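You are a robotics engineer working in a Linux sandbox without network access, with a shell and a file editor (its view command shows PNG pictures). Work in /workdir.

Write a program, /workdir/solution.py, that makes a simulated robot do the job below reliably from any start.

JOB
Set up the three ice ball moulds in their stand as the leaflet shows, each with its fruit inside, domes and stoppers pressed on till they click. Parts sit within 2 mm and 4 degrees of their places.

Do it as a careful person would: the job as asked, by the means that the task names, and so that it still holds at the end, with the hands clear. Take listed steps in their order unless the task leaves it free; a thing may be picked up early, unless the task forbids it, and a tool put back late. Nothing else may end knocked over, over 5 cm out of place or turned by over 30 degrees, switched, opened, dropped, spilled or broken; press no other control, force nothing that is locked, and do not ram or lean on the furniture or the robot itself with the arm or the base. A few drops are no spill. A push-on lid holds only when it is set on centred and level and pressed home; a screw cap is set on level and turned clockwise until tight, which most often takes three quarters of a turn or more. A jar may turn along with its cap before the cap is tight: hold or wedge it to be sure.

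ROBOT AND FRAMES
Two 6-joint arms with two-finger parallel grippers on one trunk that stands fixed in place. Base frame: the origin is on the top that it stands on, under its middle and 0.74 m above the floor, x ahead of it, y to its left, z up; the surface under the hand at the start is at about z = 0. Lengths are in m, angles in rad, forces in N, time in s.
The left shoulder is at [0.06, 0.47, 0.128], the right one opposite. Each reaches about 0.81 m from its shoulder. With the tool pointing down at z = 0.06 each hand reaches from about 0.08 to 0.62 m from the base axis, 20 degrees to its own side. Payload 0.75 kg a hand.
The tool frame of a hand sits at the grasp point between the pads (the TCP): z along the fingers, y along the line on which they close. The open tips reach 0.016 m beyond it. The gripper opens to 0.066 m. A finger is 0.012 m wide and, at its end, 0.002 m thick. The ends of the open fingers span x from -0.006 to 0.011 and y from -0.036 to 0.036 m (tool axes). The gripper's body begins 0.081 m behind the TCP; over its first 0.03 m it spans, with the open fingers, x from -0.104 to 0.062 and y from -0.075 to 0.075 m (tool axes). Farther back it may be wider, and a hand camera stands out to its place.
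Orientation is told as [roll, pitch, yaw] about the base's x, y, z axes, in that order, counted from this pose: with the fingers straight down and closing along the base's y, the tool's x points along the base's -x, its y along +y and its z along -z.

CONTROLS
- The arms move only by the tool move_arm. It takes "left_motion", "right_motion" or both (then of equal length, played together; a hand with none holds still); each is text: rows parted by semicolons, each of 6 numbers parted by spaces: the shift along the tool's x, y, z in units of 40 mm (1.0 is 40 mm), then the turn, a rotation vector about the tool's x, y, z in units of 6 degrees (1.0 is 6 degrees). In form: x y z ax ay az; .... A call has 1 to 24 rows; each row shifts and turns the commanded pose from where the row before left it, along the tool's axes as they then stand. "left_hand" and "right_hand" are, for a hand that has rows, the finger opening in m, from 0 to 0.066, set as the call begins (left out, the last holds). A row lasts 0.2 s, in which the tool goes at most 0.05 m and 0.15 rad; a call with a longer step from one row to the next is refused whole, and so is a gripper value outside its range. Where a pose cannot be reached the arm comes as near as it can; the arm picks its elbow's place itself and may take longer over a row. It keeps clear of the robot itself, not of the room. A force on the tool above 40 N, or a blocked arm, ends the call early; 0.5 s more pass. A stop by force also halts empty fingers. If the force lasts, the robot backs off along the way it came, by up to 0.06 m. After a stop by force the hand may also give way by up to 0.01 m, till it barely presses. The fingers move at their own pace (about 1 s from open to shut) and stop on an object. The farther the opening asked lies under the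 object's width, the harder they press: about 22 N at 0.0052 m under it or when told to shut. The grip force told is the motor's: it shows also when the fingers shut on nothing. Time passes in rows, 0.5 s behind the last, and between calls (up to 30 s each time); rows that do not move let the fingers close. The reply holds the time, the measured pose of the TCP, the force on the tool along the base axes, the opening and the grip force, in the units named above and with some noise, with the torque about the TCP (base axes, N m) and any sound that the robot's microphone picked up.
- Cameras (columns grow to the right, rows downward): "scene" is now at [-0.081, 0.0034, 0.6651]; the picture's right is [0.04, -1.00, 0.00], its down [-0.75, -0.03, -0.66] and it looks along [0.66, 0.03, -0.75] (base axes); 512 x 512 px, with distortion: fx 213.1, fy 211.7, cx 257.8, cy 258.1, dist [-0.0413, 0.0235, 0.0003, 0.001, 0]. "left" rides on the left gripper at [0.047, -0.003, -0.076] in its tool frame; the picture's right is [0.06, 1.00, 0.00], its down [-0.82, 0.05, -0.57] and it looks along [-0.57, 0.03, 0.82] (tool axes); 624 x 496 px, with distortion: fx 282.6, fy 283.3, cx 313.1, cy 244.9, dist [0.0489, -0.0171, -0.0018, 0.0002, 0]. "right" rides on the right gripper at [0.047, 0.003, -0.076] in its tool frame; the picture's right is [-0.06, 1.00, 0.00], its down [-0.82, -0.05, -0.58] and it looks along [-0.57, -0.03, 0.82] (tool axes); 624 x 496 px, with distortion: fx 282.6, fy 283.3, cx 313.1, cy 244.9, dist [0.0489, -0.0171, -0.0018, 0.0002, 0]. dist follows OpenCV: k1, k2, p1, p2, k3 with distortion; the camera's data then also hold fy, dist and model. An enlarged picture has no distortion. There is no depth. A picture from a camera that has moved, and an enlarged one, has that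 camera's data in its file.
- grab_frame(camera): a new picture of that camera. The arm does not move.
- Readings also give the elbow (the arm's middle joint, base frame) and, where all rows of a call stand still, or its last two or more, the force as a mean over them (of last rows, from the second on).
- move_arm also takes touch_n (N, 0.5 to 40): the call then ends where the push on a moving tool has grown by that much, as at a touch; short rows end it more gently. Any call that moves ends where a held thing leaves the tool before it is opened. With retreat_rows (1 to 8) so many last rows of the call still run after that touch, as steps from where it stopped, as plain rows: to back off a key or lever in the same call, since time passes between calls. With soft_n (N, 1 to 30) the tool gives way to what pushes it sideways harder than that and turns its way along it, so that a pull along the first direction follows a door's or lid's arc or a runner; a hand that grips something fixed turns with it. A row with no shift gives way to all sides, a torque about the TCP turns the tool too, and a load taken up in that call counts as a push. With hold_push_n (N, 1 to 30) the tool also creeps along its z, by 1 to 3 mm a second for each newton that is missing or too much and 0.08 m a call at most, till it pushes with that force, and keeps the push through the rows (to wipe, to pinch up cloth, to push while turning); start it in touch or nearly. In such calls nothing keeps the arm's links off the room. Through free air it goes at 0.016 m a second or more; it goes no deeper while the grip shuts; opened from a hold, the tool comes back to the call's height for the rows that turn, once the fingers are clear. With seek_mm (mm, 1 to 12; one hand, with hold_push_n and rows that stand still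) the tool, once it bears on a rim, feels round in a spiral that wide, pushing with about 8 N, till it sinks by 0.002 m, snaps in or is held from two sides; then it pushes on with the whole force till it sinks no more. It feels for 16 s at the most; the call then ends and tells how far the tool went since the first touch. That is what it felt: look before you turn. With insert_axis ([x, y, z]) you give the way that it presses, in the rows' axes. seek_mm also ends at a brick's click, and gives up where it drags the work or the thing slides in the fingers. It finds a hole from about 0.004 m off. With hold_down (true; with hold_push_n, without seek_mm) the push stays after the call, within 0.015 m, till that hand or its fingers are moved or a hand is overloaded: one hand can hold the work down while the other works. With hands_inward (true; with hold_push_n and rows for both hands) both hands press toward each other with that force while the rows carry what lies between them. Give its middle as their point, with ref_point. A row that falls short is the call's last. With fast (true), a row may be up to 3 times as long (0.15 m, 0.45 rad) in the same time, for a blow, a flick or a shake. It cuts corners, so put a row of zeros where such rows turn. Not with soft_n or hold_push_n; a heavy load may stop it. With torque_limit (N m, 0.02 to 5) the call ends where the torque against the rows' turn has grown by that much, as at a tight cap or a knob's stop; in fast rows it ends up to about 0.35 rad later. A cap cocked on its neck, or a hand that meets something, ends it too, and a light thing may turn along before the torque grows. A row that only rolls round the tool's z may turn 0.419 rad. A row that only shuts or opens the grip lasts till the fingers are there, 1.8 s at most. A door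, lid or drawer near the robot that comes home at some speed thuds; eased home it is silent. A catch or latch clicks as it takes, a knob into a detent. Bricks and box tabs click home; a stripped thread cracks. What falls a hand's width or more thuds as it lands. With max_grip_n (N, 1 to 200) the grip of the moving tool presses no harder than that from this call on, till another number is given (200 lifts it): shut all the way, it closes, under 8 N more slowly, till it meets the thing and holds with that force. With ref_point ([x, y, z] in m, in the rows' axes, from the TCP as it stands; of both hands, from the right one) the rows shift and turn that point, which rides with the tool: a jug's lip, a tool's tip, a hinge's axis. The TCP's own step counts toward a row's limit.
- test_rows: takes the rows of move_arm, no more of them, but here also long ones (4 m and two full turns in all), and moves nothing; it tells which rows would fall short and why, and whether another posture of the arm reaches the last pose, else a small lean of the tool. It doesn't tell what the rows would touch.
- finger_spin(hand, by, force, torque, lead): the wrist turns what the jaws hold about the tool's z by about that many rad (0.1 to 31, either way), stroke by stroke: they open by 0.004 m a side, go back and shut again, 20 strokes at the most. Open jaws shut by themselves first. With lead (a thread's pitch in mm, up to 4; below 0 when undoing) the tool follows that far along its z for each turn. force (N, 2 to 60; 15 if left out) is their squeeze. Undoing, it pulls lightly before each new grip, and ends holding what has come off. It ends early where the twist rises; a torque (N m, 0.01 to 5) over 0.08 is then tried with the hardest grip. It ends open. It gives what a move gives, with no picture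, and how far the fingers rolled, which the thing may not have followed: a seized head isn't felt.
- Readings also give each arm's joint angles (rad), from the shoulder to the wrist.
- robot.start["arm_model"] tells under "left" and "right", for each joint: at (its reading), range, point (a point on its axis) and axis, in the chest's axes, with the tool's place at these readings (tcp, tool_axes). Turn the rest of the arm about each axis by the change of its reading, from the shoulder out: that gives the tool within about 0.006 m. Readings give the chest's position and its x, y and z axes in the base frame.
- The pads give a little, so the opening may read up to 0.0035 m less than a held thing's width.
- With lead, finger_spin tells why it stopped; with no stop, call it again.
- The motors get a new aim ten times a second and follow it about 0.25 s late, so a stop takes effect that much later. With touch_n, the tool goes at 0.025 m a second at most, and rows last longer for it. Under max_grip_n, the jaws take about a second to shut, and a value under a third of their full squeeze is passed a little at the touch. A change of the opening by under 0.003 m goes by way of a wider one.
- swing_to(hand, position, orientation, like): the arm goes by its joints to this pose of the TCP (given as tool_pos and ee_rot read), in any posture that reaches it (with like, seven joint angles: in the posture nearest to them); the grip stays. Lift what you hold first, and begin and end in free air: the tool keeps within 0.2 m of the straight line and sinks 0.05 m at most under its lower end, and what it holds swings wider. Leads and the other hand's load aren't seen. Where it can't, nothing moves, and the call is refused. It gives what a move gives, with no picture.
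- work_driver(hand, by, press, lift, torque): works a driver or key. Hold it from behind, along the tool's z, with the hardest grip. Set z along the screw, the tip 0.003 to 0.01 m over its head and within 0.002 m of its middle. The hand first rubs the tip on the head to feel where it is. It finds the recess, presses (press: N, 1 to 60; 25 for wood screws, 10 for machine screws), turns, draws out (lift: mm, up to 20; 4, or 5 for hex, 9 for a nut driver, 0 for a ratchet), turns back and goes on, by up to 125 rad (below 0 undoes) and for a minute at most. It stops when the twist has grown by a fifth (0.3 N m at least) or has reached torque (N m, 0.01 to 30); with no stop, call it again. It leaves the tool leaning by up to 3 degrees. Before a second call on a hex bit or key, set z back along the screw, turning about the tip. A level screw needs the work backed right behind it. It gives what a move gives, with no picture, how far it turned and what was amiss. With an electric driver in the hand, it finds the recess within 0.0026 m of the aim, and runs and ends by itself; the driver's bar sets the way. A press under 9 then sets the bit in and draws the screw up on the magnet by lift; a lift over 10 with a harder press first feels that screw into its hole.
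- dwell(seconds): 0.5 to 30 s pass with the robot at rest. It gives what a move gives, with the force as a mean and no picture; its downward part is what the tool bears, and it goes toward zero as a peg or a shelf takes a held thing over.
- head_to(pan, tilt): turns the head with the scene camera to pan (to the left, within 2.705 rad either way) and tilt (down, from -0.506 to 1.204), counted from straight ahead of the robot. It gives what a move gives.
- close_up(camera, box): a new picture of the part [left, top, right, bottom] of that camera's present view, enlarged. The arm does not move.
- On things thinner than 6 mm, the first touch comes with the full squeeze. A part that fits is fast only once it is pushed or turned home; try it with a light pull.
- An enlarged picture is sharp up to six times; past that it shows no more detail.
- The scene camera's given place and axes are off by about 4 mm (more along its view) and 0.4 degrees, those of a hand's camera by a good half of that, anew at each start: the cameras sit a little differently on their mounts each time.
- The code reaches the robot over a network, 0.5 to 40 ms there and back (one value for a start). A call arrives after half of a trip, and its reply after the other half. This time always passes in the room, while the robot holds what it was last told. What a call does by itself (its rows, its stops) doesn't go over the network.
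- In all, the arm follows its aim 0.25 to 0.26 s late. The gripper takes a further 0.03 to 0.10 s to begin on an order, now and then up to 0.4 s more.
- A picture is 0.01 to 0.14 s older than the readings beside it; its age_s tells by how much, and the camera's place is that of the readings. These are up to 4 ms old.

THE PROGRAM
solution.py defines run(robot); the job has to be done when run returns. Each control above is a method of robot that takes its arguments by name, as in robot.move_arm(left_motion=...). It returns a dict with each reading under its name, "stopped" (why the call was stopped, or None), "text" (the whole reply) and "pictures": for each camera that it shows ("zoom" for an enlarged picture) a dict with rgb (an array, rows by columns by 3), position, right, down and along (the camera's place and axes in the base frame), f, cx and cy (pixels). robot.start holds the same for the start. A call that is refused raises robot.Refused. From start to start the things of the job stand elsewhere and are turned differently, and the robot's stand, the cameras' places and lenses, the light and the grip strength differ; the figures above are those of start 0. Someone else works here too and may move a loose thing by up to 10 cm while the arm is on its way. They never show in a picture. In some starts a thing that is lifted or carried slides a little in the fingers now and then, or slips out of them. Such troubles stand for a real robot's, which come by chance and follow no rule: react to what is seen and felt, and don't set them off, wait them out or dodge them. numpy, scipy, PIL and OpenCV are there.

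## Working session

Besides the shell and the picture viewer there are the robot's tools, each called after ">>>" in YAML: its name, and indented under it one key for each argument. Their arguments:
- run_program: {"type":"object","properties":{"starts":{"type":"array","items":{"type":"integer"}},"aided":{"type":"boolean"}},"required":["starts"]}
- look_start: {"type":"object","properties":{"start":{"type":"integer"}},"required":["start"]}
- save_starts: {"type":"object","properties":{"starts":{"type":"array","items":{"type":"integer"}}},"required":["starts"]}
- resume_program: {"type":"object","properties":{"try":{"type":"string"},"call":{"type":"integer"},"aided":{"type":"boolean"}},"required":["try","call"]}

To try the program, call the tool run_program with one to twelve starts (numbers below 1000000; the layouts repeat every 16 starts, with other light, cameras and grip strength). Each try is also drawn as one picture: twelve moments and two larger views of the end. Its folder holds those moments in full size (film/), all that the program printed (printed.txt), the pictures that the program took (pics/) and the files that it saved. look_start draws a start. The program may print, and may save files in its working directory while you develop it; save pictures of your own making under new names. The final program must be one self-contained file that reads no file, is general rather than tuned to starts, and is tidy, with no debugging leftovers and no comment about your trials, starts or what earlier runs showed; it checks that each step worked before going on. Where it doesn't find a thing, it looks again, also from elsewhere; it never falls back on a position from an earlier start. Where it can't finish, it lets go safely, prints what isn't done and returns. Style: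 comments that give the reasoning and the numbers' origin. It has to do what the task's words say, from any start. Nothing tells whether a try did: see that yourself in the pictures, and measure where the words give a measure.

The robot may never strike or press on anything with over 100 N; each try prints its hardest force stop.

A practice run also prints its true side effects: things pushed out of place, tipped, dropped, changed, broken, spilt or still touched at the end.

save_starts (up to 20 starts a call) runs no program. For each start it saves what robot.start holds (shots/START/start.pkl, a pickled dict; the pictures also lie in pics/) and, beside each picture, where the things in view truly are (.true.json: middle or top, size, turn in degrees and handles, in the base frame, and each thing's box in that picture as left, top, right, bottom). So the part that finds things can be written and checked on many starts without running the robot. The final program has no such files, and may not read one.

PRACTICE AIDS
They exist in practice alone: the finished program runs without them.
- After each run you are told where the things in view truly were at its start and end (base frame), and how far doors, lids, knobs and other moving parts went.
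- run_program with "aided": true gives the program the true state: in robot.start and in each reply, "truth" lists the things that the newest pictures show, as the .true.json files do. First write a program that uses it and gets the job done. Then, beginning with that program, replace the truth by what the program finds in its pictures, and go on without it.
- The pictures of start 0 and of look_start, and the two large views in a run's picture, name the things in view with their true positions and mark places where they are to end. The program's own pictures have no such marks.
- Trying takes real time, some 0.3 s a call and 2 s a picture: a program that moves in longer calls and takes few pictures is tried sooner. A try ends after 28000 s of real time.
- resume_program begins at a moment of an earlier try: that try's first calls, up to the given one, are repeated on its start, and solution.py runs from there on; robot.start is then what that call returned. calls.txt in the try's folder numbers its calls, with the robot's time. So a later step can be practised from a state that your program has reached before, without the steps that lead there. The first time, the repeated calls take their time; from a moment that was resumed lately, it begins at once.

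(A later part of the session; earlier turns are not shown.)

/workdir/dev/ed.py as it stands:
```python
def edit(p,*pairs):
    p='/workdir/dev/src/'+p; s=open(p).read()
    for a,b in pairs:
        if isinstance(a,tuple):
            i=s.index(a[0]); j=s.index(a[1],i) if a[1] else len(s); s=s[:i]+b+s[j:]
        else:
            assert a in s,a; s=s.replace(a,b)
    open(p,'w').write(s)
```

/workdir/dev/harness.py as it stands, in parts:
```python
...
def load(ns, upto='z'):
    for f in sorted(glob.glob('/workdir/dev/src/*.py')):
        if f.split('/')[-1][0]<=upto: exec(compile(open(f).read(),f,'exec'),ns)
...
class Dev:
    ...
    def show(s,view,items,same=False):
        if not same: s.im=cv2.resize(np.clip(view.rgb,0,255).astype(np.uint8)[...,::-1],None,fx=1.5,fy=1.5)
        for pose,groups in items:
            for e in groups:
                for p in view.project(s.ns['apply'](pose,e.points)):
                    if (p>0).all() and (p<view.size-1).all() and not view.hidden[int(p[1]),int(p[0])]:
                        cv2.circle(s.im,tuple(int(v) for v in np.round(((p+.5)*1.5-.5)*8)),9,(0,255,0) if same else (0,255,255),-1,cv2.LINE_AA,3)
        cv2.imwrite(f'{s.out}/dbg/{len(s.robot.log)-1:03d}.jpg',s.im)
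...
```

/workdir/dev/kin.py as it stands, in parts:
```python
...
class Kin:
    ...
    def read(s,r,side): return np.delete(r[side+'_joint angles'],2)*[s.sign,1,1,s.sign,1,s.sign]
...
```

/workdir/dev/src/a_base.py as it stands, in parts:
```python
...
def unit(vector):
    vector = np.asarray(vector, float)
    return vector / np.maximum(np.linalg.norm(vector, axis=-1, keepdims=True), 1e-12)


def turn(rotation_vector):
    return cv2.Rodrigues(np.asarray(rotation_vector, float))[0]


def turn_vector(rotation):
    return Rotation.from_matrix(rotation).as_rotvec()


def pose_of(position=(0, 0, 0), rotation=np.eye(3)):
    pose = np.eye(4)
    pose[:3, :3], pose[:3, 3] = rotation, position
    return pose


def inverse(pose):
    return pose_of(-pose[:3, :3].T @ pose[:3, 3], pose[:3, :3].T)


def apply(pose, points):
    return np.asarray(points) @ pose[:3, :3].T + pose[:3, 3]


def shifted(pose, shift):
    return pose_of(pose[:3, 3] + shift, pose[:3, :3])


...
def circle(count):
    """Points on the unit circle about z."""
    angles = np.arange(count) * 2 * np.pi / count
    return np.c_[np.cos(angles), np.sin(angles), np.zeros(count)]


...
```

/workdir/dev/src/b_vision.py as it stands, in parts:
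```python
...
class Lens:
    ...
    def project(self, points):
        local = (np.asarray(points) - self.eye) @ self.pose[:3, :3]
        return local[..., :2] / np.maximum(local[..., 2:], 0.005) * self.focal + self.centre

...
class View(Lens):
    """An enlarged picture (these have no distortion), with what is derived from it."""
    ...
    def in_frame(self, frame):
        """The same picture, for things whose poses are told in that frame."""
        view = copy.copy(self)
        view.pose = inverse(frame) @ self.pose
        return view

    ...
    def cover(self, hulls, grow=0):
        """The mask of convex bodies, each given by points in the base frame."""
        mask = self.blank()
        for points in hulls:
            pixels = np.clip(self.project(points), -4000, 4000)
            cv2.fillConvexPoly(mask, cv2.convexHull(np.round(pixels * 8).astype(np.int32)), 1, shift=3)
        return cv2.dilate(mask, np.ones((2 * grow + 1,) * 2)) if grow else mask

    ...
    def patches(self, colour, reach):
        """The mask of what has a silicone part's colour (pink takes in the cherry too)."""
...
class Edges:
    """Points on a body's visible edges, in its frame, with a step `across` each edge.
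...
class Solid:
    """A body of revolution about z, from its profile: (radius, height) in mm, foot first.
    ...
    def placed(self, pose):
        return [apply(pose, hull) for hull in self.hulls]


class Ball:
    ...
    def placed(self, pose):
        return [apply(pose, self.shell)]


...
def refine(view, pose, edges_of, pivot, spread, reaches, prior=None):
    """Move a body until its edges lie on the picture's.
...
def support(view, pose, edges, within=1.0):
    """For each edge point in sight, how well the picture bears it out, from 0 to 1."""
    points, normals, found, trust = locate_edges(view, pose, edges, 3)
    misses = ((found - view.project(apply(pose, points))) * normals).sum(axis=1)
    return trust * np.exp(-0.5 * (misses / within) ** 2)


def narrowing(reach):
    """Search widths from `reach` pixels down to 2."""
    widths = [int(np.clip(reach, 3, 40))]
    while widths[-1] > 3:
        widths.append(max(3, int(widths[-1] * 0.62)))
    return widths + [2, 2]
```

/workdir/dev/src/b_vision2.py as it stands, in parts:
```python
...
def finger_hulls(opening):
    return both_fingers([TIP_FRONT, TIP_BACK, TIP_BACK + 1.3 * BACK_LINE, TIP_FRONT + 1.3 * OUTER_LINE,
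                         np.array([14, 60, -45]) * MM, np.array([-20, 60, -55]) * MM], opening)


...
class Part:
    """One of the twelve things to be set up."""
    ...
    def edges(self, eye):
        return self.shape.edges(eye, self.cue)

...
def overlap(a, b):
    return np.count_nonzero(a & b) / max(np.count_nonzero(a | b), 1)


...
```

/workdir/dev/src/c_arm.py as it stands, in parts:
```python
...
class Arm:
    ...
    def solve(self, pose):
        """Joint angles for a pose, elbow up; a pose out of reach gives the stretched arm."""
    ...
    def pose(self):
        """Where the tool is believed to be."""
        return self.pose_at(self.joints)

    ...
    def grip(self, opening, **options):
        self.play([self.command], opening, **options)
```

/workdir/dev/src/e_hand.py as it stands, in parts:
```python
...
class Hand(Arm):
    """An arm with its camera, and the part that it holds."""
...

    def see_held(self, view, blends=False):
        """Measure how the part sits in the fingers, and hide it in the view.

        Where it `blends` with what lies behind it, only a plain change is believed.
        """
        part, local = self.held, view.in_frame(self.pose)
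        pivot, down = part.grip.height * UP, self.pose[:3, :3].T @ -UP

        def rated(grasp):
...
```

```bash
cd /workdir/dev; python3 - <<'E'
import glob,re
for d in sorted(glob.glob('/workdir/runs/02[5-8]*')):
    try: L=open(d+'/dbg.txt').read().split('\n')
    except: continue
    cur=None
    for i,l in enumerate(L):
        w=l.split()
        if len(w)>1 and w[1]=='==': cur=' '.join(w[2:])
        if len(w)>1 and w[1]=='held':
            v=[float(x) for x in re.findall(r'-?\d+\.\d+',l)]
            mv=(v[2]**2+v[3]**2+v[4]**2)**.5; first=not any('line' in x for x in L[i+1:i+3])
            if (mv>2.5 or abs(v[6])>5) and (first or 'stopper' not in cur): print(d[-10:],cur,'lift' if first else 'line',l)
E
```

```text
025_start6 cherry line 143   held 0.18 0.72 [0.8 0.1 -3.2] [0.00 0.00 0.00]
025_start6 grape lift 198   held 0.63 0.75 [-2.2 0.2 4.9] [0.00 0.00 0.00]
025_start6 pink stopper lift 456   held 0.35 0.56 [3.8 -0.2 -5.8] [-0.1 10.6 0.0]
025_start6 teal stopper lift 505   held 0.40 0.61 [-1.08 0.18 2.43] [0.00 0.01 0.00]
025_start7 blue cup lift 69   held 0.22 0.91 [-1.94 -0.17 -0.78] [2.2 -10.7 0.4]
025_start7 cherry lift 177   held 0.44 0.77 [-1.7 0.0 3.4] [0.00 0.00 0.00]
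025_start7 blue stopper lift 364   held 0.10 0.73 [-0.28 0.06 3.19] [-0.00 -0.04 -0.01]
025_start8 grape lift 195   held 0.07 0.77 [-0.4 0.0 4.1] [-0.00 0.01 -0.00]
026_start1 pink cup line 124   held 0.09 0.59 [2.3 1.0 12.1] [1.51 0.51 0.13]
026_start1 pink cup lift 151   held 0.23 0.44 [0.1 0.3 3.7] [0.02 -2.13 -0.00]
026_start1 pink cup line 155   held 0.35 0.46 [0.1 -0.2 3.4] [0.4 -5.3 0.1]
026_start1 cherry lift 212   held 0.37 0.76 [-1.51 -0.02 3.09] [0.00 0.44 0.00]
026_start1 grape lift 310   held 0.37 0.80 [-1.7 0.1 4.7] [0.00 -0.00 0.00]
026_start1 teal stopper lift 717   held 0.35 0.56 [-1.53 -0.11 2.06] [0.01 0.01 -0.00]
026_start3 cherry lift 141   held 0.03 0.62 [-0.1 0.2 3.3] [0.00 0.00 0.00]
026_start4 melon ball lift 194   held 0.73 0.75 [-1.4 0.1 4.0] [-0.00 0.00 -0.00]
026_start4 grape lift 224   held 0.31 0.73 [-2.5 0.1 4.9] [0.00 0.01 0.00]
026_start5 cherry lift 135   held 0.10 0.76 [-2.50 0.25 2.76] [-0.00 0.00 -0.00]
026_start8 grape lift 191   held 0.09 0.77 [-0.4 0.1 4.4] [0.00 -0.00 0.00]
026_start8 pink stopper lift 362   held 0.47 0.65 [-1.4 -0.1 3.5] [-0.00 -0.02 -0.00]
026_start9 grape lift 192   held 0.37 0.78 [-2.11 0.07 2.84] [-0.00 0.00 -0.00]
028_start1 cherry lift 136   held 0.24 0.79 [-0.7 -0.0 3.4] [0.00 0.25 0.00]
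028_start1 cherry line 142   held 0.61 0.68 [-0.45 0.06 1.20] [-0.0 24.0 -0.0]
028_start1 melon ball line 166   held 0.64 0.77 [0.12 0.01 0.26] [-0.0 24.0 -0.0]
028_start1 grape lift 188   held 0.12 0.79 [-1.1 0.1 4.7] [-0.00 -0.00 -0.00]
028_start1 grape line 193   held 0.71 0.79 [0.09 0.08 0.18] [0.0 24.0 0.0]
028_start1 grape line 195   held 0.72 0.74 [0.23 -0.03 -0.62] [-0.0 24.0 -0.0]
028_start1 blue stopper lift 306   held 0.33 0.60 [-1.45 -0.03 2.11] [-0.01 0.02 0.00]
028_start1 pink stopper lift 343   held 0.35 0.61 [5.4 -0.0 -7.4] [-0.0 -18.5 0.0]
028_start1 pink stopper lift 374   held 0.01 0.41 [-0.7 -0.4 5.9] [0.00 -0.01 0.00]
28_start10 cherry lift 134   held 0.04 0.76 [0.61 0.24 1.11] [0.0 -24.0 0.0]
28_start10 grape lift 304   held 0.32 0.79 [-0.9 0.2 3.4] [0.00 0.00 0.00]
28_start10 grape line 309   held 0.71 0.74 [0.27 -0.06 -0.74] [0.0 -24.0 0.0]
28_start10 grape line 311   held 0.74 0.77 [0.35 -0.07 -0.91] [0.0 -24.0 0.0]
28_start11 cherry lift 139   held 0.41 0.63 [-0.21 0.03 -0.39] [-0.0 24.0 -0.0]
28_start11 cherry line 144   held 0.57 0.54 [-0.15 0.15 0.22] [0.0 12.0 0.0]
28_start11 melon ball lift 166   held 0.74 0.78 [0.06 0.03 0.13] [0.0 -24.0 0.0]
28_start11 grape lift 192   held 0.50 0.72 [-0.61 0.08 0.46] [0.0 24.0 0.0]
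28_start11 grape line 197   held 0.70 0.77 [0.01 -0.00 0.38] [0.0 24.0 0.0]
28_start11 teal stopper lift 383   held 0.38 0.61 [-3.0 -0.1 4.3] [-0.0 7.7 -0.0]
28_start12 cherry lift 134   held 0.35 0.70 [-2.2 0.2 5.2] [0.00 0.00 0.00]
28_start12 cherry line 138   held 0.53 0.61 [0.31 0.13 -0.28] [0.0 12.0 0.0]
28_start12 melon ball line 166   held 0.64 0.76 [0.61 0.01 -0.90] [0.0 -24.0 0.0]
28_start12 melon ball line 168   held 0.64 0.76 [-0.23 0.03 0.98] [-0.0 24.0 -0.0]
28_start12 grape line 192   held 0.75 0.78 [0.17 -0.03 -0.13] [0.0 -24.0 0.0]
28_start12 blue stopper lift 305   held 0.52 0.66 [-1.3 -0.0 4.0] [0.00 -0.02 0.00]
28_start12 pink stopper lift 344   held 0.14 0.53 [-1.3 0.0 5.8] [0.1 -7.4 0.1]
28_start12 teal stopper lift 379   held 0.02 0.69 [-0.28 -0.06 3.13] [-0.00 0.02 0.00]
```

```bash
cd /workdir/dev; cat > held_v.py <<'E'
import harness,sys,pickle,glob,numpy as np,cv2
ns={}; harness.load(ns); ns['dbg']=ns['show']=lambda *a,**k:None; globals().update(ns)
def samples(kind=None):
    for f in sorted(glob.glob('/workdir/dev/held/*.pkl')):
        for s in pickle.load(open(f,'rb')):
            if kind in (None,s['kind']): yield s
def setup(s):
    p=dict(s['png']); p['rgb']=cv2.imdecode(p['png'],1)
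    h=Hand.__new__(Hand); h.__class__=type('H',(Hand,),{'pose':s['pose']}); h.opening=s['opening']; h.mount=s['mount']
    h.held=Part(s['kind'],s['colour']); h.held.grip=Grip(*s['grip']); h.grasp=s['grasp'].copy()
    v=View(p,s['pose']@s['mount']); v.hidden|=v.cover([apply(s['pose'],x) for x in finger_hulls(s['opening'])],4)
    return h,v
def tile(h,v,grasp,text,half=52,z=2.2):
    loc=v.in_frame(h.pose); c=loc.project(TIPS).astype(int)+[0,15]
    im=cv2.resize(np.clip(v.rgb,0,255).astype(np.uint8)[c[1]-half:c[1]+half,c[0]-half:c[0]+half,::-1],None,fx=z,fy=z)
    if grasp is not None:
      for e in h.held.edges(apply(inverse(grasp),loc.eye)):
        for p in loc.project(apply(grasp,e.points)): cv2.circle(im,tuple(int(x) for x in np.round(((p-c+half+.5)*z-.5)*8)),6,(0,255,255),-1,cv2.LINE_AA,3)
    for k,t in enumerate(text.split('\n')): cv2.putText(im,t,(2,12+13*k),0,.42,(255,255,255),1)
    return im
def sheet(T,name,n=8):
    T=T+[np.zeros_like(T[0])]*(-len(T)%n); cv2.imwrite(name,np.vstack([np.hstack(T[i:i+n]) for i in range(0,len(T),n)]))
if __name__=='__main__':
    T=[]
    for s in samples('stopper'):
        h,v=setup(s); T.append(tile(h,v,h.grasp if not s['blends'] else None,f"{s['run'][-2:]} {s['call']}"))
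    sheet(T,'../view/a.png',9)
E
python3 held_v.py
```

```text
(no output)
```

View /workdir/view/a.png

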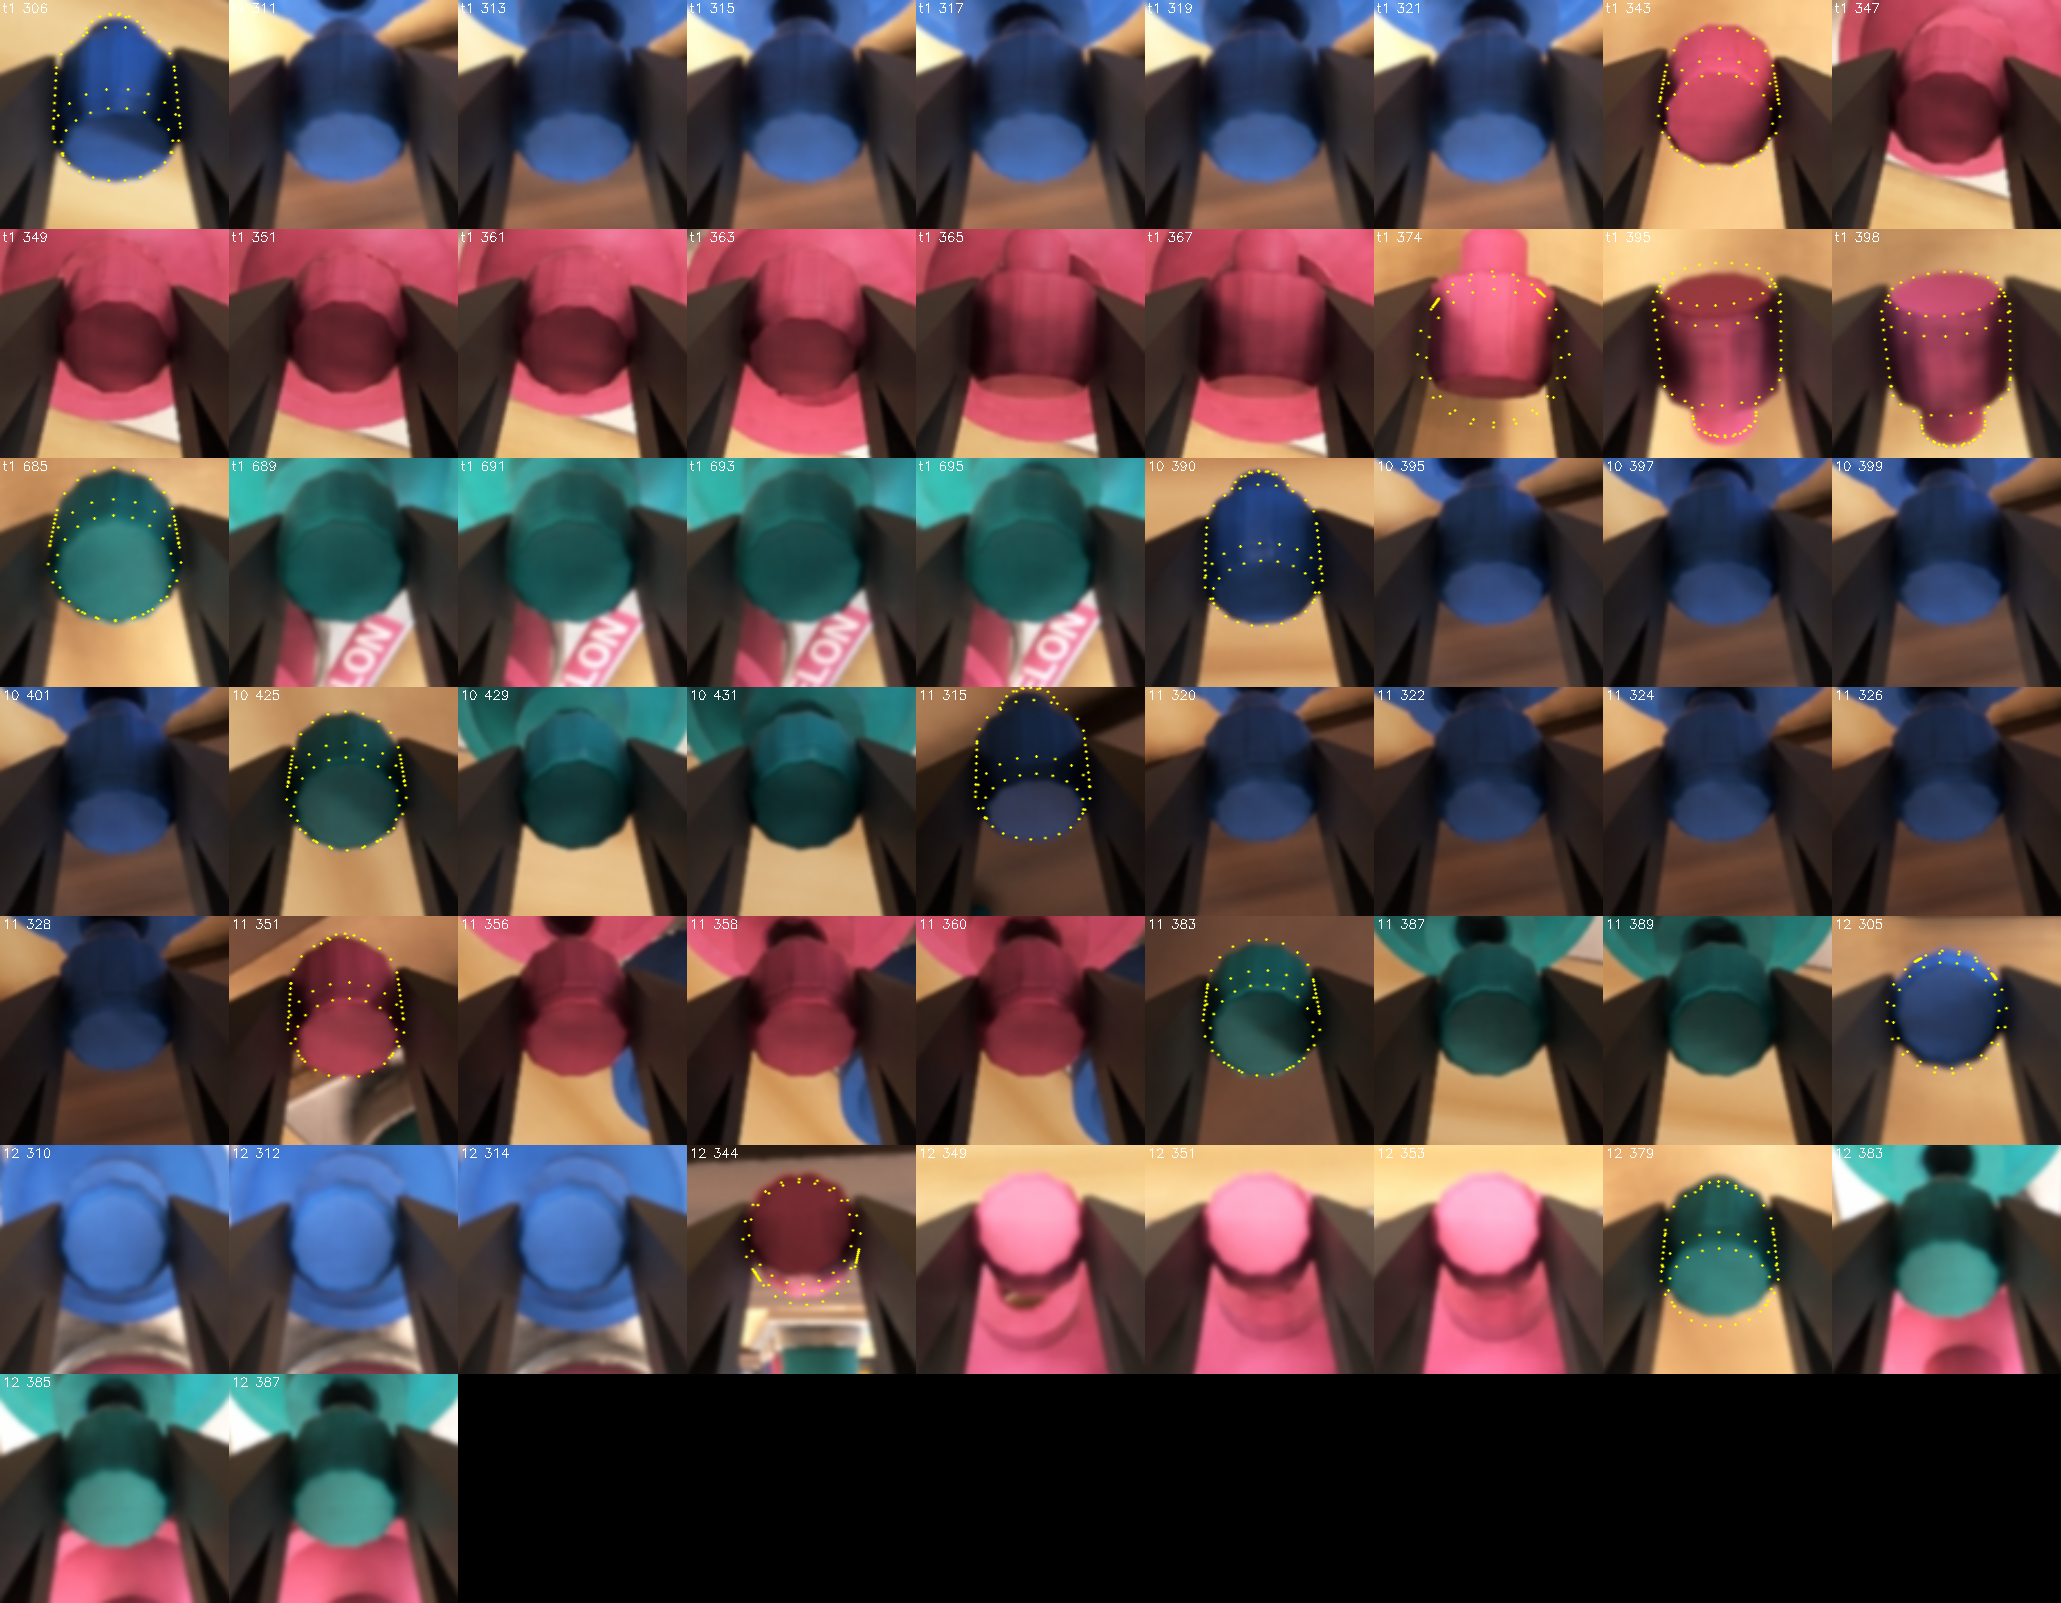

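```bash
cd /workdir/dev; cat > held_t.py <<'E'
from held_v import *
last=None
ST=Solid([(0, 0), (3.9, 0), (4.9, 1), (4.9, 8.8), (8.8, 8.8), (8.8, 20.8), (7.6, 23), (0, 23)],creases={1: 1, 2: 0, 4: 0, 6: 0})
for s in samples('stopper'):
    h,v=setup(s); part=h.held; local=v.in_frame(h.pose); pivot=part.grip.height*UP
    if not s['blends']: g0=s['grasp']
    plain=lambda eye:[Edges(e.points,e.tangents,bold=True) for e in ST.edges(eye,part.cue)]
    cued=lambda eye:[Edges(e.points,e.tangents,e.across,e.cue,True) for e in ST.edges(eye,part.cue)]
    ed=plain if s['blends'] else cued
    def q(g):
        b=np.concatenate([support(local,g,e) for e in ed(apply(inverse(g),local.eye))]); return b.sum()/(len(b)+5),b.sum()
    res=[]
    for rock in (0,12,-12,24,-24,40,-40,60,-60):
        st=g0@pose_of(pivot,turn(g0[1,:3]*rock*DEG))@pose_of(-pivot)
        g,_=refine(local,st,ed,pivot,[2*MM,.4*MM,2*MM,.3*DEG,(3 if rock else .3)*DEG,.3*DEG],(6,4,3,2))
        res.append((*q(g),g))
    b=max(res,key=lambda r:r[1])
    print(s['run'][-2:],s['call'],'B' if s['blends'] else ' ','%.2f %.0f'%res[0][:2],np.round((apply(res[0][2],pivot)-apply(g0,pivot))/MM,1),'| best %.2f %.0f'%b[:2],np.round((apply(b[2],pivot)-apply(g0,pivot))/MM,1),round(turn_vector(b[2][:3,:3]@g0[:3,:3].T)[1]/DEG))
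    if not s['blends']: g0=res[0][2]
E
python3 held_t.py
```

```text
t1 306   0.69 26 [-1.2 -0.   1.6] | best 0.70 28 [-1.9 -0.1  2.6] 2
t1 311 B 0.76 31 [-0.3 -0.1  0.3] | best 0.76 31 [-0.3 -0.1  0.3] 0
t1 313 B 0.64 24 [ 0.2  0.2 -0.4] | best 0.70 27 [-0.3  0.1  0.4] 2
t1 315 B 0.69 26 [ 0.3  0.1 -0.6] | best 0.77 30 [-0.3  0.   0.4] 3
t1 317 B 0.64 24 [ 0.4  0.  -0.6] | best 0.59 29 [ 1.2 -0.6 -3. ] 14
t1 319 B 0.63 24 [ 0.3  0.1 -0.6] | best 0.63 24 [ 0.3  0.1 -0.6] 0
t1 321 B 0.69 26 [ 0.4  0.1 -0.6] | best 0.54 28 [0.2 0.8 0. ] 22
t1 343   0.65 16 [0.3 0.  0.3] | best 0.55 16 [-0.6  0.   1.4] 9
t1 347 B 0.65 16 [-0.3  0.1  0.7] | best 0.43 18 [-1.8  0.3  2.3] 23
t1 349 B 0.55 14 [-0.5  0.   1.1] | best 0.39 15 [-1.1  0.   1.8] 21
t1 351 B 0.64 16 [-0.4  0.1  1. ] | best 0.58 17 [ 1.3 -0.  -1.2] 8
t1 361 B 0.45 11 [-1.  -0.   1.2] | best 0.64 19 [ 1.1  0.  -1.3] 9
t1 363 B 0.47 12 [ 0.4 -0.  -1.3] | best 0.57 18 [ 0.3  0.  -1. ] 14
t1 365 B 0.24 6 [ 0.1  0.1 -1.2] | best 0.41 23 [-1.1 -0.  -0.1] 60
t1 367 B 0.24 6 [-0.   0.  -0.9] | best 0.42 24 [-1.4 -0.   0.2] 59
t1 374   0.39 11 [ 0.5 -0.1  2.1] | best 0.34 12 [ 0.6 -0.1  0.2] 41
t1 395   0.77 36 [-1.6 -0.1  0.1] | best 0.77 36 [-1.6 -0.1  0.1] 0
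t1 398   0.80 38 [-0.6 -0.1  1.4] | best 0.79 39 [-0.8 -0.   1.8] -1
t1 685   0.62 16 [-0.3  0.  -0.4] | best 0.64 17 [-0.8 -0.   0.7] 4
t1 689 B 0.68 18 [-0.2  0.1  0.7] | best 0.68 18 [-0.2  0.1  0.7] 0
t1 691 B 0.69 18 [-0.3  0.   0.8] | best 0.34 21 [0.5 0.2 0.1] 59
t1 693 B 0.68 18 [-0.3  0.   0.8] | best 0.39 19 [-1.5  0.2  0.8] 38
t1 695 B 0.63 16 [0.1 0.1 0.1] | best 0.28 17 [-1.1  0.1  0.2] 56
10 390   0.72 29 [-0.5 -0.1  1.3] | best 0.70 31 [-1.2 -0.1  2.2] 3
10 395 B 0.66 26 [-0.1  0.1 -0.1] | best 0.71 30 [-0.2  0.1  0.2] 3
10 397 B 0.67 26 [ 0.6  0.  -0.9] | best 0.61 28 [ 0.4  0.4 -1.4] 15
10 399 B 0.68 27 [ 0.5 -0.  -0.9] | best 0.67 30 [-0.5 -0.1  0.5] 4
10 401 B 0.68 26 [ 0.5 -0.  -0.8] | best 0.65 29 [-0.8 -0.   0.8] 5
10 425   0.60 15 [-0.5 -0.1  0.8] | best 0.68 20 [-1.1 -0.1  1.7] 5
10 429 B 0.66 18 [-0.6 -0.1  0.9] | best 0.37 19 [-0.4 -0.1 -0.7] 40
10 431 B 0.67 17 [-0.1 -0.1  0.2] | best 0.65 25 [-2.   0.1  2.7] 20
11 315   0.66 27 [-1.  -0.2  0.6] | best 0.67 28 [-1.6 -0.2  1.5] 3
11 320 B 0.63 26 [-0.1  0.   0.3] | best 0.67 30 [-0.6  0.   1.1] 3
11 322 B 0.73 29 [ 0.3 -0.2 -0.1] | best 0.63 29 [-0.9 -0.1  1.4] 4
11 324 B 0.62 25 [ 0.1 -0.1  0.1] | best 0.62 25 [ 0.1 -0.1  0.1] 0
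11 326 B 0.65 26 [ 0.2 -0.1  0. ] | best 0.64 29 [-1.  -0.1  1.5] 4
11 328 B 0.63 25 [ 0.2 -0.1 -0.1] | best 0.70 32 [-1.  -0.2  1.5] 5
11 351   0.68 20 [-0.7 -0.2  1. ] | best 0.68 20 [-0.7 -0.2  1. ] 0
11 356 B 0.67 21 [-0.1  0.1  0.4] | best 0.67 21 [-0.1  0.1  0.4] 0
11 358 B 0.65 20 [-0.2  0.   0.7] | best 0.57 27 [-0.7 -0.5 -0.4] 24
11 360 B 0.65 19 [-0.   0.1  0.4] | best 0.50 24 [-0.2  0.  -0.2] 23
11 383   0.67 17 [-1.3  0.   1.3] | best 0.67 17 [-1.3  0.   1.3] 0
11 387 B 0.63 16 [-0.2  0.   0.4] | best 0.38 20 [ 0.3 -0.6 -1.1] 41
11 389 B 0.65 16 [-0.1 -0.   0.3] | best 0.57 27 [-1.3 -0.5  0.4] 37
12 305   0.70 21 [ 0.1 -0.1 -0.1] | best 0.71 26 [ 0.4 -0.1  0. ] -12
12 310 B 0.49 15 [-1.2  0.5  1.3] | best 0.45 16 [-0.8  0.1  0.5] 38
12 312 B 0.54 17 [-0.8  0.5  1. ] | best 0.60 23 [-0.9 -0.1  1.1] -13
12 314 B 0.54 17 [-0.8  0.5  0.9] | best 0.60 22 [-0.8 -0.2  0.8] -13
12 344   0.55 13 [1.1 0.1 0.5] | best 0.55 13 [1.1 0.1 0.5] 0
12 349 B 0.63 15 [ 0.4 -0.1 -0.2] | best 0.30 16 [0.5 0.  0.6] -61
12 351 B 0.65 16 [ 0.3 -0.1  0.1] | best 0.32 16 [ 0.5  0.  -0.5] -59
12 353 B 0.64 15 [ 0.3 -0.1  0.2] | best 0.36 18 [ 0.9 -0.  -1.2] -60
12 379   0.67 20 [ 0.2 -0.1  2.2] | best 0.65 20 [-0.1 -0.1  2.8] 2
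12 383 B 0.67 20 [-0.3 -0.   0.5] | best 0.67 21 [-0.7  0.   1.2] 3
12 385 B 0.64 18 [ 0.2 -0.  -0.2] | best 0.49 22 [ 0.4  0.1 -0.3] 23
12 387 B 0.65 19 [ 0.2  0.  -0.3] | best 0.44 24 [-1.1  0.9 -0.4] 38
```

```bash
cd /workdir/dev; cp -r src src_028; cat > /tmp/e.py <<'E'
from ed import edit
edit('e_hand.py',
(('    def see_held(',None),'''    def held_edges(self, eye, blends):
        outline, *inner = self.held.edges(eye)
        if self.held.kind != "stopper":
            return [outline] + inner
        # In the hand's shade its top may be darker than its wall, and its dome has its colour.
        plain = [Edges(edges.points, edges.tangents, bold=True) for edges in (outline, inner[0])]
        return plain if blends else [outline, plain[1]]

    def see_held(self, view, blends=False):
        """Measure how the part sits in the fingers, and hide it in the view; returns whether it is made out.

        Where it `blends` with what lies behind it, it is only checked that it sits as before.
        """
        part, local = self.held, view.in_frame(self.pose)
        pivot, down = part.grip.height * UP, self.pose[:3, :3].T @ -UP

        def edges_of(eye):
            return self.held_edges(eye, blends)

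        def fitted(start, spread, reach):
            grasp, _ = refine(local, start, edges_of, pivot, spread * np.repeat([MM, DEG], 3), narrowing(reach))
            borne = np.concatenate([support(local, grasp, edges) for edges in edges_of(apply(inverse(grasp), local.eye))])
            return borne.sum() / (len(borne) + 5), grasp

        def fitting(fit):
            """A stopper's few edges fit in many poses; its outline has to cover its colour too."""
            if part.kind != "stopper":
                return fit[0]
            near = local.cover([apply(self.grasp, pivot) + 0.024 * unit(part.shape.placed(pose_of(-pivot))[-1])], 8)
            seen = view.patches(part.colour, 8) & near & ~view.hidden
            return fit[0] + 2 * overlap(local.cover(part.shape.placed(fit[1])) & ~view.hidden, seen)

        # Flat pads centre it between them and square it to them; it is free to slide and to rock.
        # A stopper's picture tells its tilt only to some degrees; how it lay on the table tells more.
        free, unrocked = np.array([4, 0.6, 4, 1.5, 8, 1.5]), np.array([2, 0.4, 2, 0.3, 0.3, 0.3])
        fits = [fitted(self.grasp, unrocked, 6) if part.kind == "stopper" else fitted(self.grasp, free, 3)]
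        enough = 0.5 if part.kind == "stopper" else 0.8
        starts = [(0, 0, 12), (4, 0, 12), (-4, 0, 12), (8, 0, 12), (13, 0, 12), (0, 0, 28)]
        rocks = {"fruit": (), "stopper": (12, 24, 40, 56, 72)}.get(part.kind, (12, 24))
        if fits[0][0] < enough and not blends:
            for slid, rocked, reach in starts + [(0, sign * rock, 12) for rock in rocks for sign in (1, -1)]:
                start = self.grasp @ pose_of(pivot, turn(self.grasp[1, :3] * rocked * DEG)) @ pose_of(-pivot)
                fits.append(fitted(shifted(start, slid * MM * down), free, reach))
                if fits[-1][0] > 0.8:
                    break
        quality, grasp = max(fits, key=fitting)
        dbg('  held', fits[0][0], quality, (apply(grasp, pivot) - apply(self.grasp, pivot)) / MM, turn_vector(grasp[:3, :3] @ self.grasp[:3, :3].T) / DEG)  #DBG
        if quality > 0.3 and not blends:
            # The smaller it looks, the worse that tells its distance; weigh it against how parts slide.
            moved, sight = (apply(grasp, pivot) - start for start in (apply(self.grasp, pivot), local.eye))
            likely = (1.2 * MM) ** 2 * np.eye(3) + (4 * MM) ** 2 * np.outer(down, down)
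            error = (0.2 * MM) ** 2 * np.eye(3) + (25e-6 / part.shape.radius) ** 2 * np.outer(unit(sight), unit(sight))
            grasp = shifted(grasp, -error @ np.linalg.solve(likely + error, moved))
            dbg('   taken', (apply(grasp, pivot) - apply(self.grasp, pivot)) / MM)  #DBG
            self.grasp = grasp
        show(local, [(self.grasp, edges_of(apply(inverse(self.grasp), local.eye)))])  #DBG
        view.hidden |= local.cover(part.shape.placed(self.grasp), 4)
        return quality > (0.42 if blends else 0.3)
'''))
E
python3 /tmp/e.py; cat > held_t.py <<'E'
from held_v import *
ns['dbg']=lambda *a: print(*[np.round(x,2) if not isinstance(x,str) else x for x in a],end=' ')
T=[]
rng=np.random.default_rng(0)
for s in samples('stopper'):
    if s['blends']: continue
    for rock,slide in ((0,0),(20,0),(-30,3),(45,0),(0,6),(-60,0)):
        h,v=setup(s); g0=h.grasp; pivot=h.held.grip.height*UP
        if s['call']==374 and rock==0: pass
        h.grasp=shifted(g0@pose_of(pivot,turn(g0[1,:3]*rock*DEG))@pose_of(-pivot),slide*MM*(h.pose[:3,:3].T@UP))
        ns['dbg']=lambda *a:None
        ok=h.see_held(v)
        print(s['run'][-2:],s['call'],rock,slide,ok,np.round((apply(h.grasp,pivot)-apply(g0,pivot))/MM,1),round(turn_vector(h.grasp[:3,:3]@g0[:3,:3].T)[1]/DEG),end=' | ')
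        T.append(tile(h,v,h.grasp,f"{s['call']} {rock} {slide}",z=1.6))
    print()
sheet(T,'../view/a.png',12)
E
time python3 held_t.py
```

```text
t1 306 0 0 None [-0.5  0.   0.2] 0 | t1 306 20 0 None [-0.6  0.   0.3] 2 | t1 306 -30 3 None [-0.5  0.  -0. ] 1 | t1 306 45 0 None [-0.6  0.   0.2] 2 | t1 306 0 6 None [-0.3  0.  -0.2] 0 | t1 306 -60 0 None [-0.1  0.3 -1.7] -60 | 
t1 343 0 0 None [ 2.5  0.1 -1.5] -19 | t1 343 20 0 None [ 0.8  0.  -0.1] -5 | t1 343 -30 3 None [ 2.6 -0.2 -3.2] -30 | t1 343 45 0 None [-0.6  0.   1.3] 13 | t1 343 0 6 None [ 3.   0.  -2.9] -19 | t1 343 -60 0 None [1.1 0.1 2.1] -51 | 
t1 374 0 0 None [-0.2 -0.4  4.9] 0 | t1 374 20 0 None [ 2.5 -0.   2.5] 20 | t1 374 -30 3 None [1.1 0.1 2.5] -1 | t1 374 45 0 None [-4.  -0.2  7.7] 66 | t1 374 0 6 None [ 0.6 -0.3  3.1] 0 | Traceback (most recent call last):
  File "/tmp/e.py", line 1, in <module>
    from ed import edit
ModuleNotFoundError: No module named 'ed'
Traceback (most recent call last):
  File "/workdir/dev/held_t.py", line 12, in <module>
    ok=h.see_held(v)
  File "/workdir/dev/src/e_hand.py", line 115, in see_held
    raise Trouble(f"the {part.name} cannot be made out in the hand")
Trouble: the pink stopper cannot be made out in the hand

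real	0m3.956s
user	0m3.953s
sys	0m0.104s
```

```bash
cd /workdir/dev; sed -i 's|near = local.cover(\[apply(self.grasp, pivot) + 0.024 \* unit(part.shape.placed(pose_of(-pivot))\[-1\])\], 8)|near = local.cover(Ball(48).placed(pose_of(apply(self.grasp, pivot) - 24 * MM * UP)))|' /tmp/e.py; PYTHONPATH=. python3 /tmp/e.py; time python3 held_t.py
```

```text
t1 306 0 0 True [-0.4  0.   0.1] 0 | t1 306 20 0 True [-0.6 -0.   0.3] 2 | t1 306 -30 3 True [-0.5  0.  -0. ] 1 | t1 306 45 0 True [-0.6  0.   0.2] 1 | t1 306 0 6 True [-0.4  0.  -0.2] 1 | t1 306 -60 0 True [-0.6 -0.   0.2] 2 | 
t1 343 0 0 True [0.2 0.  0.5] 0 | t1 343 20 0 True [0.2 0.  0.6] 1 | t1 343 -30 3 True [0.4 0.  0.1] 1 | t1 343 45 0 True [0.2 0.  0.6] 1 | t1 343 0 6 True [ 0.5 -0.  -0.1] 2 | t1 343 -60 0 True [0.2 0.  0.6] 1 | 
t1 374 0 0 True [-3.9 -0.3  7.8] 64 | t1 374 20 0 True [-3.9 -0.2  7.8] 64 | t1 374 -30 3 False [ 1.  -0.  -2.8] -30 | t1 374 45 0 True [-3.9 -0.2  7.9] 65 | t1 374 0 6 True [-3.2 -0.2  5.9] 67 | t1 374 -60 0 False [0. 0. 0.] -60 | 
t1 395 0 0 True [-0.9 -0.1 -1.3] 0 | t1 395 20 0 True [-0.9  0.1 -1.1] -1 | t1 395 -30 3 True [-0.6  0.1 -1.6] -1 | t1 395 45 0 True [-0.9 -0.1 -1.3] 0 | t1 395 0 6 True [-0.4  0.1 -2.1] -2 | t1 395 -60 0 True [-0.9  0.1 -1.1] -1 | 
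t1 398 0 0 True [-0.2 -0.   0.6] 0 | t1 398 20 0 True [-0.3  0.   0.8] 0 | t1 398 -30 3 True [-0.1  0.1  0.3] -1 | t1 398 45 0 True [-0.3  0.   0.8] -1 | t1 398 0 6 True [ 0.2  0.1 -0.2] -1 | t1 398 -60 0 True [-0.3  0.   0.8] -1 | 
t1 685 0 0 True [-0.2  0.  -0.5] 0 | t1 685 20 0 True [-0.5  0.  -0.1] 3 | t1 685 -30 3 True [-0.1  0.  -0.8] 2 | t1 685 45 0 True [-0.4  0.  -0.3] 2 | t1 685 0 6 True [-0.   0.1 -1.2] 2 | t1 685 -60 0 True [0.1 0.  2.8] -60 | 
10 390 0 0 True [-0.  -0.1  0.5] 0 | 10 390 20 0 True [-0.2 -0.1  0.6] 2 | 10 390 -30 3 True [-0.1 -0.1  0.3] 1 | 10 390 45 0 True [-0.2 -0.1  0.5] 1 | 10 390 0 6 True [ 0.  -0.1  0.1] 1 | 10 390 -60 0 True [-0.2 -0.1  0.5] 2 | 
10 425 0 0 True [-0.2 -0.1  0.2] 0 | 10 425 20 0 True [-0.1 -0.1  0.1] -2 | 10 425 -30 3 True [ 0.2 -0.1 -0.4] -2 | 10 425 45 0 True [-0.1 -0.1  0.1] -2 | 10 425 0 6 True [ 0.2 -0.1 -0.6] -2 | 10 425 -60 0 True [ 0.3 -0.1  2.6] -60 | 
11 315 0 0 True [-0.5 -0.2 -0.3] 0 | 11 315 20 0 True [-0.6 -0.1 -0.2] 2 | 11 315 -30 3 True [-0.5 -0.1 -0.4] 2 | 11 315 45 0 True [-0.6 -0.1 -0.2] 2 | 11 315 0 6 True [-0.4 -0.1 -0.6] 2 | 11 315 -60 0 True [-0.6 -0.1 -0.2] 2 | 
11 351 0 0 True [-0.2 -0.2  0.2] 0 | 11 351 20 0 True [-0.3 -0.1  0.4] 0 | 11 351 -30 3 True [-0.  -0.2 -0. ] -1 | 11 351 45 0 True [-0.4 -0.2  0.4] 1 | 11 351 0 6 True [ 0.1 -0.1 -0.2] -1 | 11 351 -60 0 True [-0.2 -0.1  0.4] 0 | 
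11 383 0 0 True [-0.6  0.1  0. ] 0 | 11 383 20 0 True [-0.7  0.   0.3] 1 | 11 383 -30 3 True [-0.5  0.  -0.2] 1 | 11 383 45 0 True [-0.7  0.   0.3] 1 | 11 383 0 6 True [-0.4  0.  -0.3] 1 | 11 383 -60 0 True [ 0.1 -0.1  2.6] -60 | 
12 305 0 0 True [ 0.1 -0.1 -0. ] 0 | 12 305 20 0 True [-0.5  0.   2. ] -1 | 12 305 -30 3 True [ 0.7 -0.1 -0.6] -12 | 12 305 45 0 True [-0.4 -0.2  1.1] -12 | 12 305 0 6 True [ 2.1  0.  -5.3] 0 | 12 305 -60 0 True [-0.5  0.   2. ] -1 | 
12 344 0 0 True [ 0.8 -0.1  0.7] 0 | 12 344 20 0 True [ 1.1 -0.1  0.6] 20 | 12 344 -30 3 True [0.7 0.1 1.4] -7 | 12 344 45 0 True [1.1 0.  0.4] 20 | 12 344 0 6 True [ 0.8 -0.2  0.8] 0 | 12 344 -60 0 True [ 0.7 -0.2  0.8] -1 | 
12 379 0 0 True [ 0.4 -0.1  1.8] 0 | 12 379 20 0 True [ 0.1 -0.   2.3] 1 | 12 379 -30 3 True [ 0.4 -0.1  1.7] 1 | 12 379 45 0 True [ 0.2 -0.1  2.1] 1 | 12 379 0 6 True [ 0.4 -0.   1.7] 1 | 12 379 -60 0 True [ 0.2 -0.1  2.1] 1 | 
real	0m29.909s
user	0m29.902s
sys	0m0.362s
```

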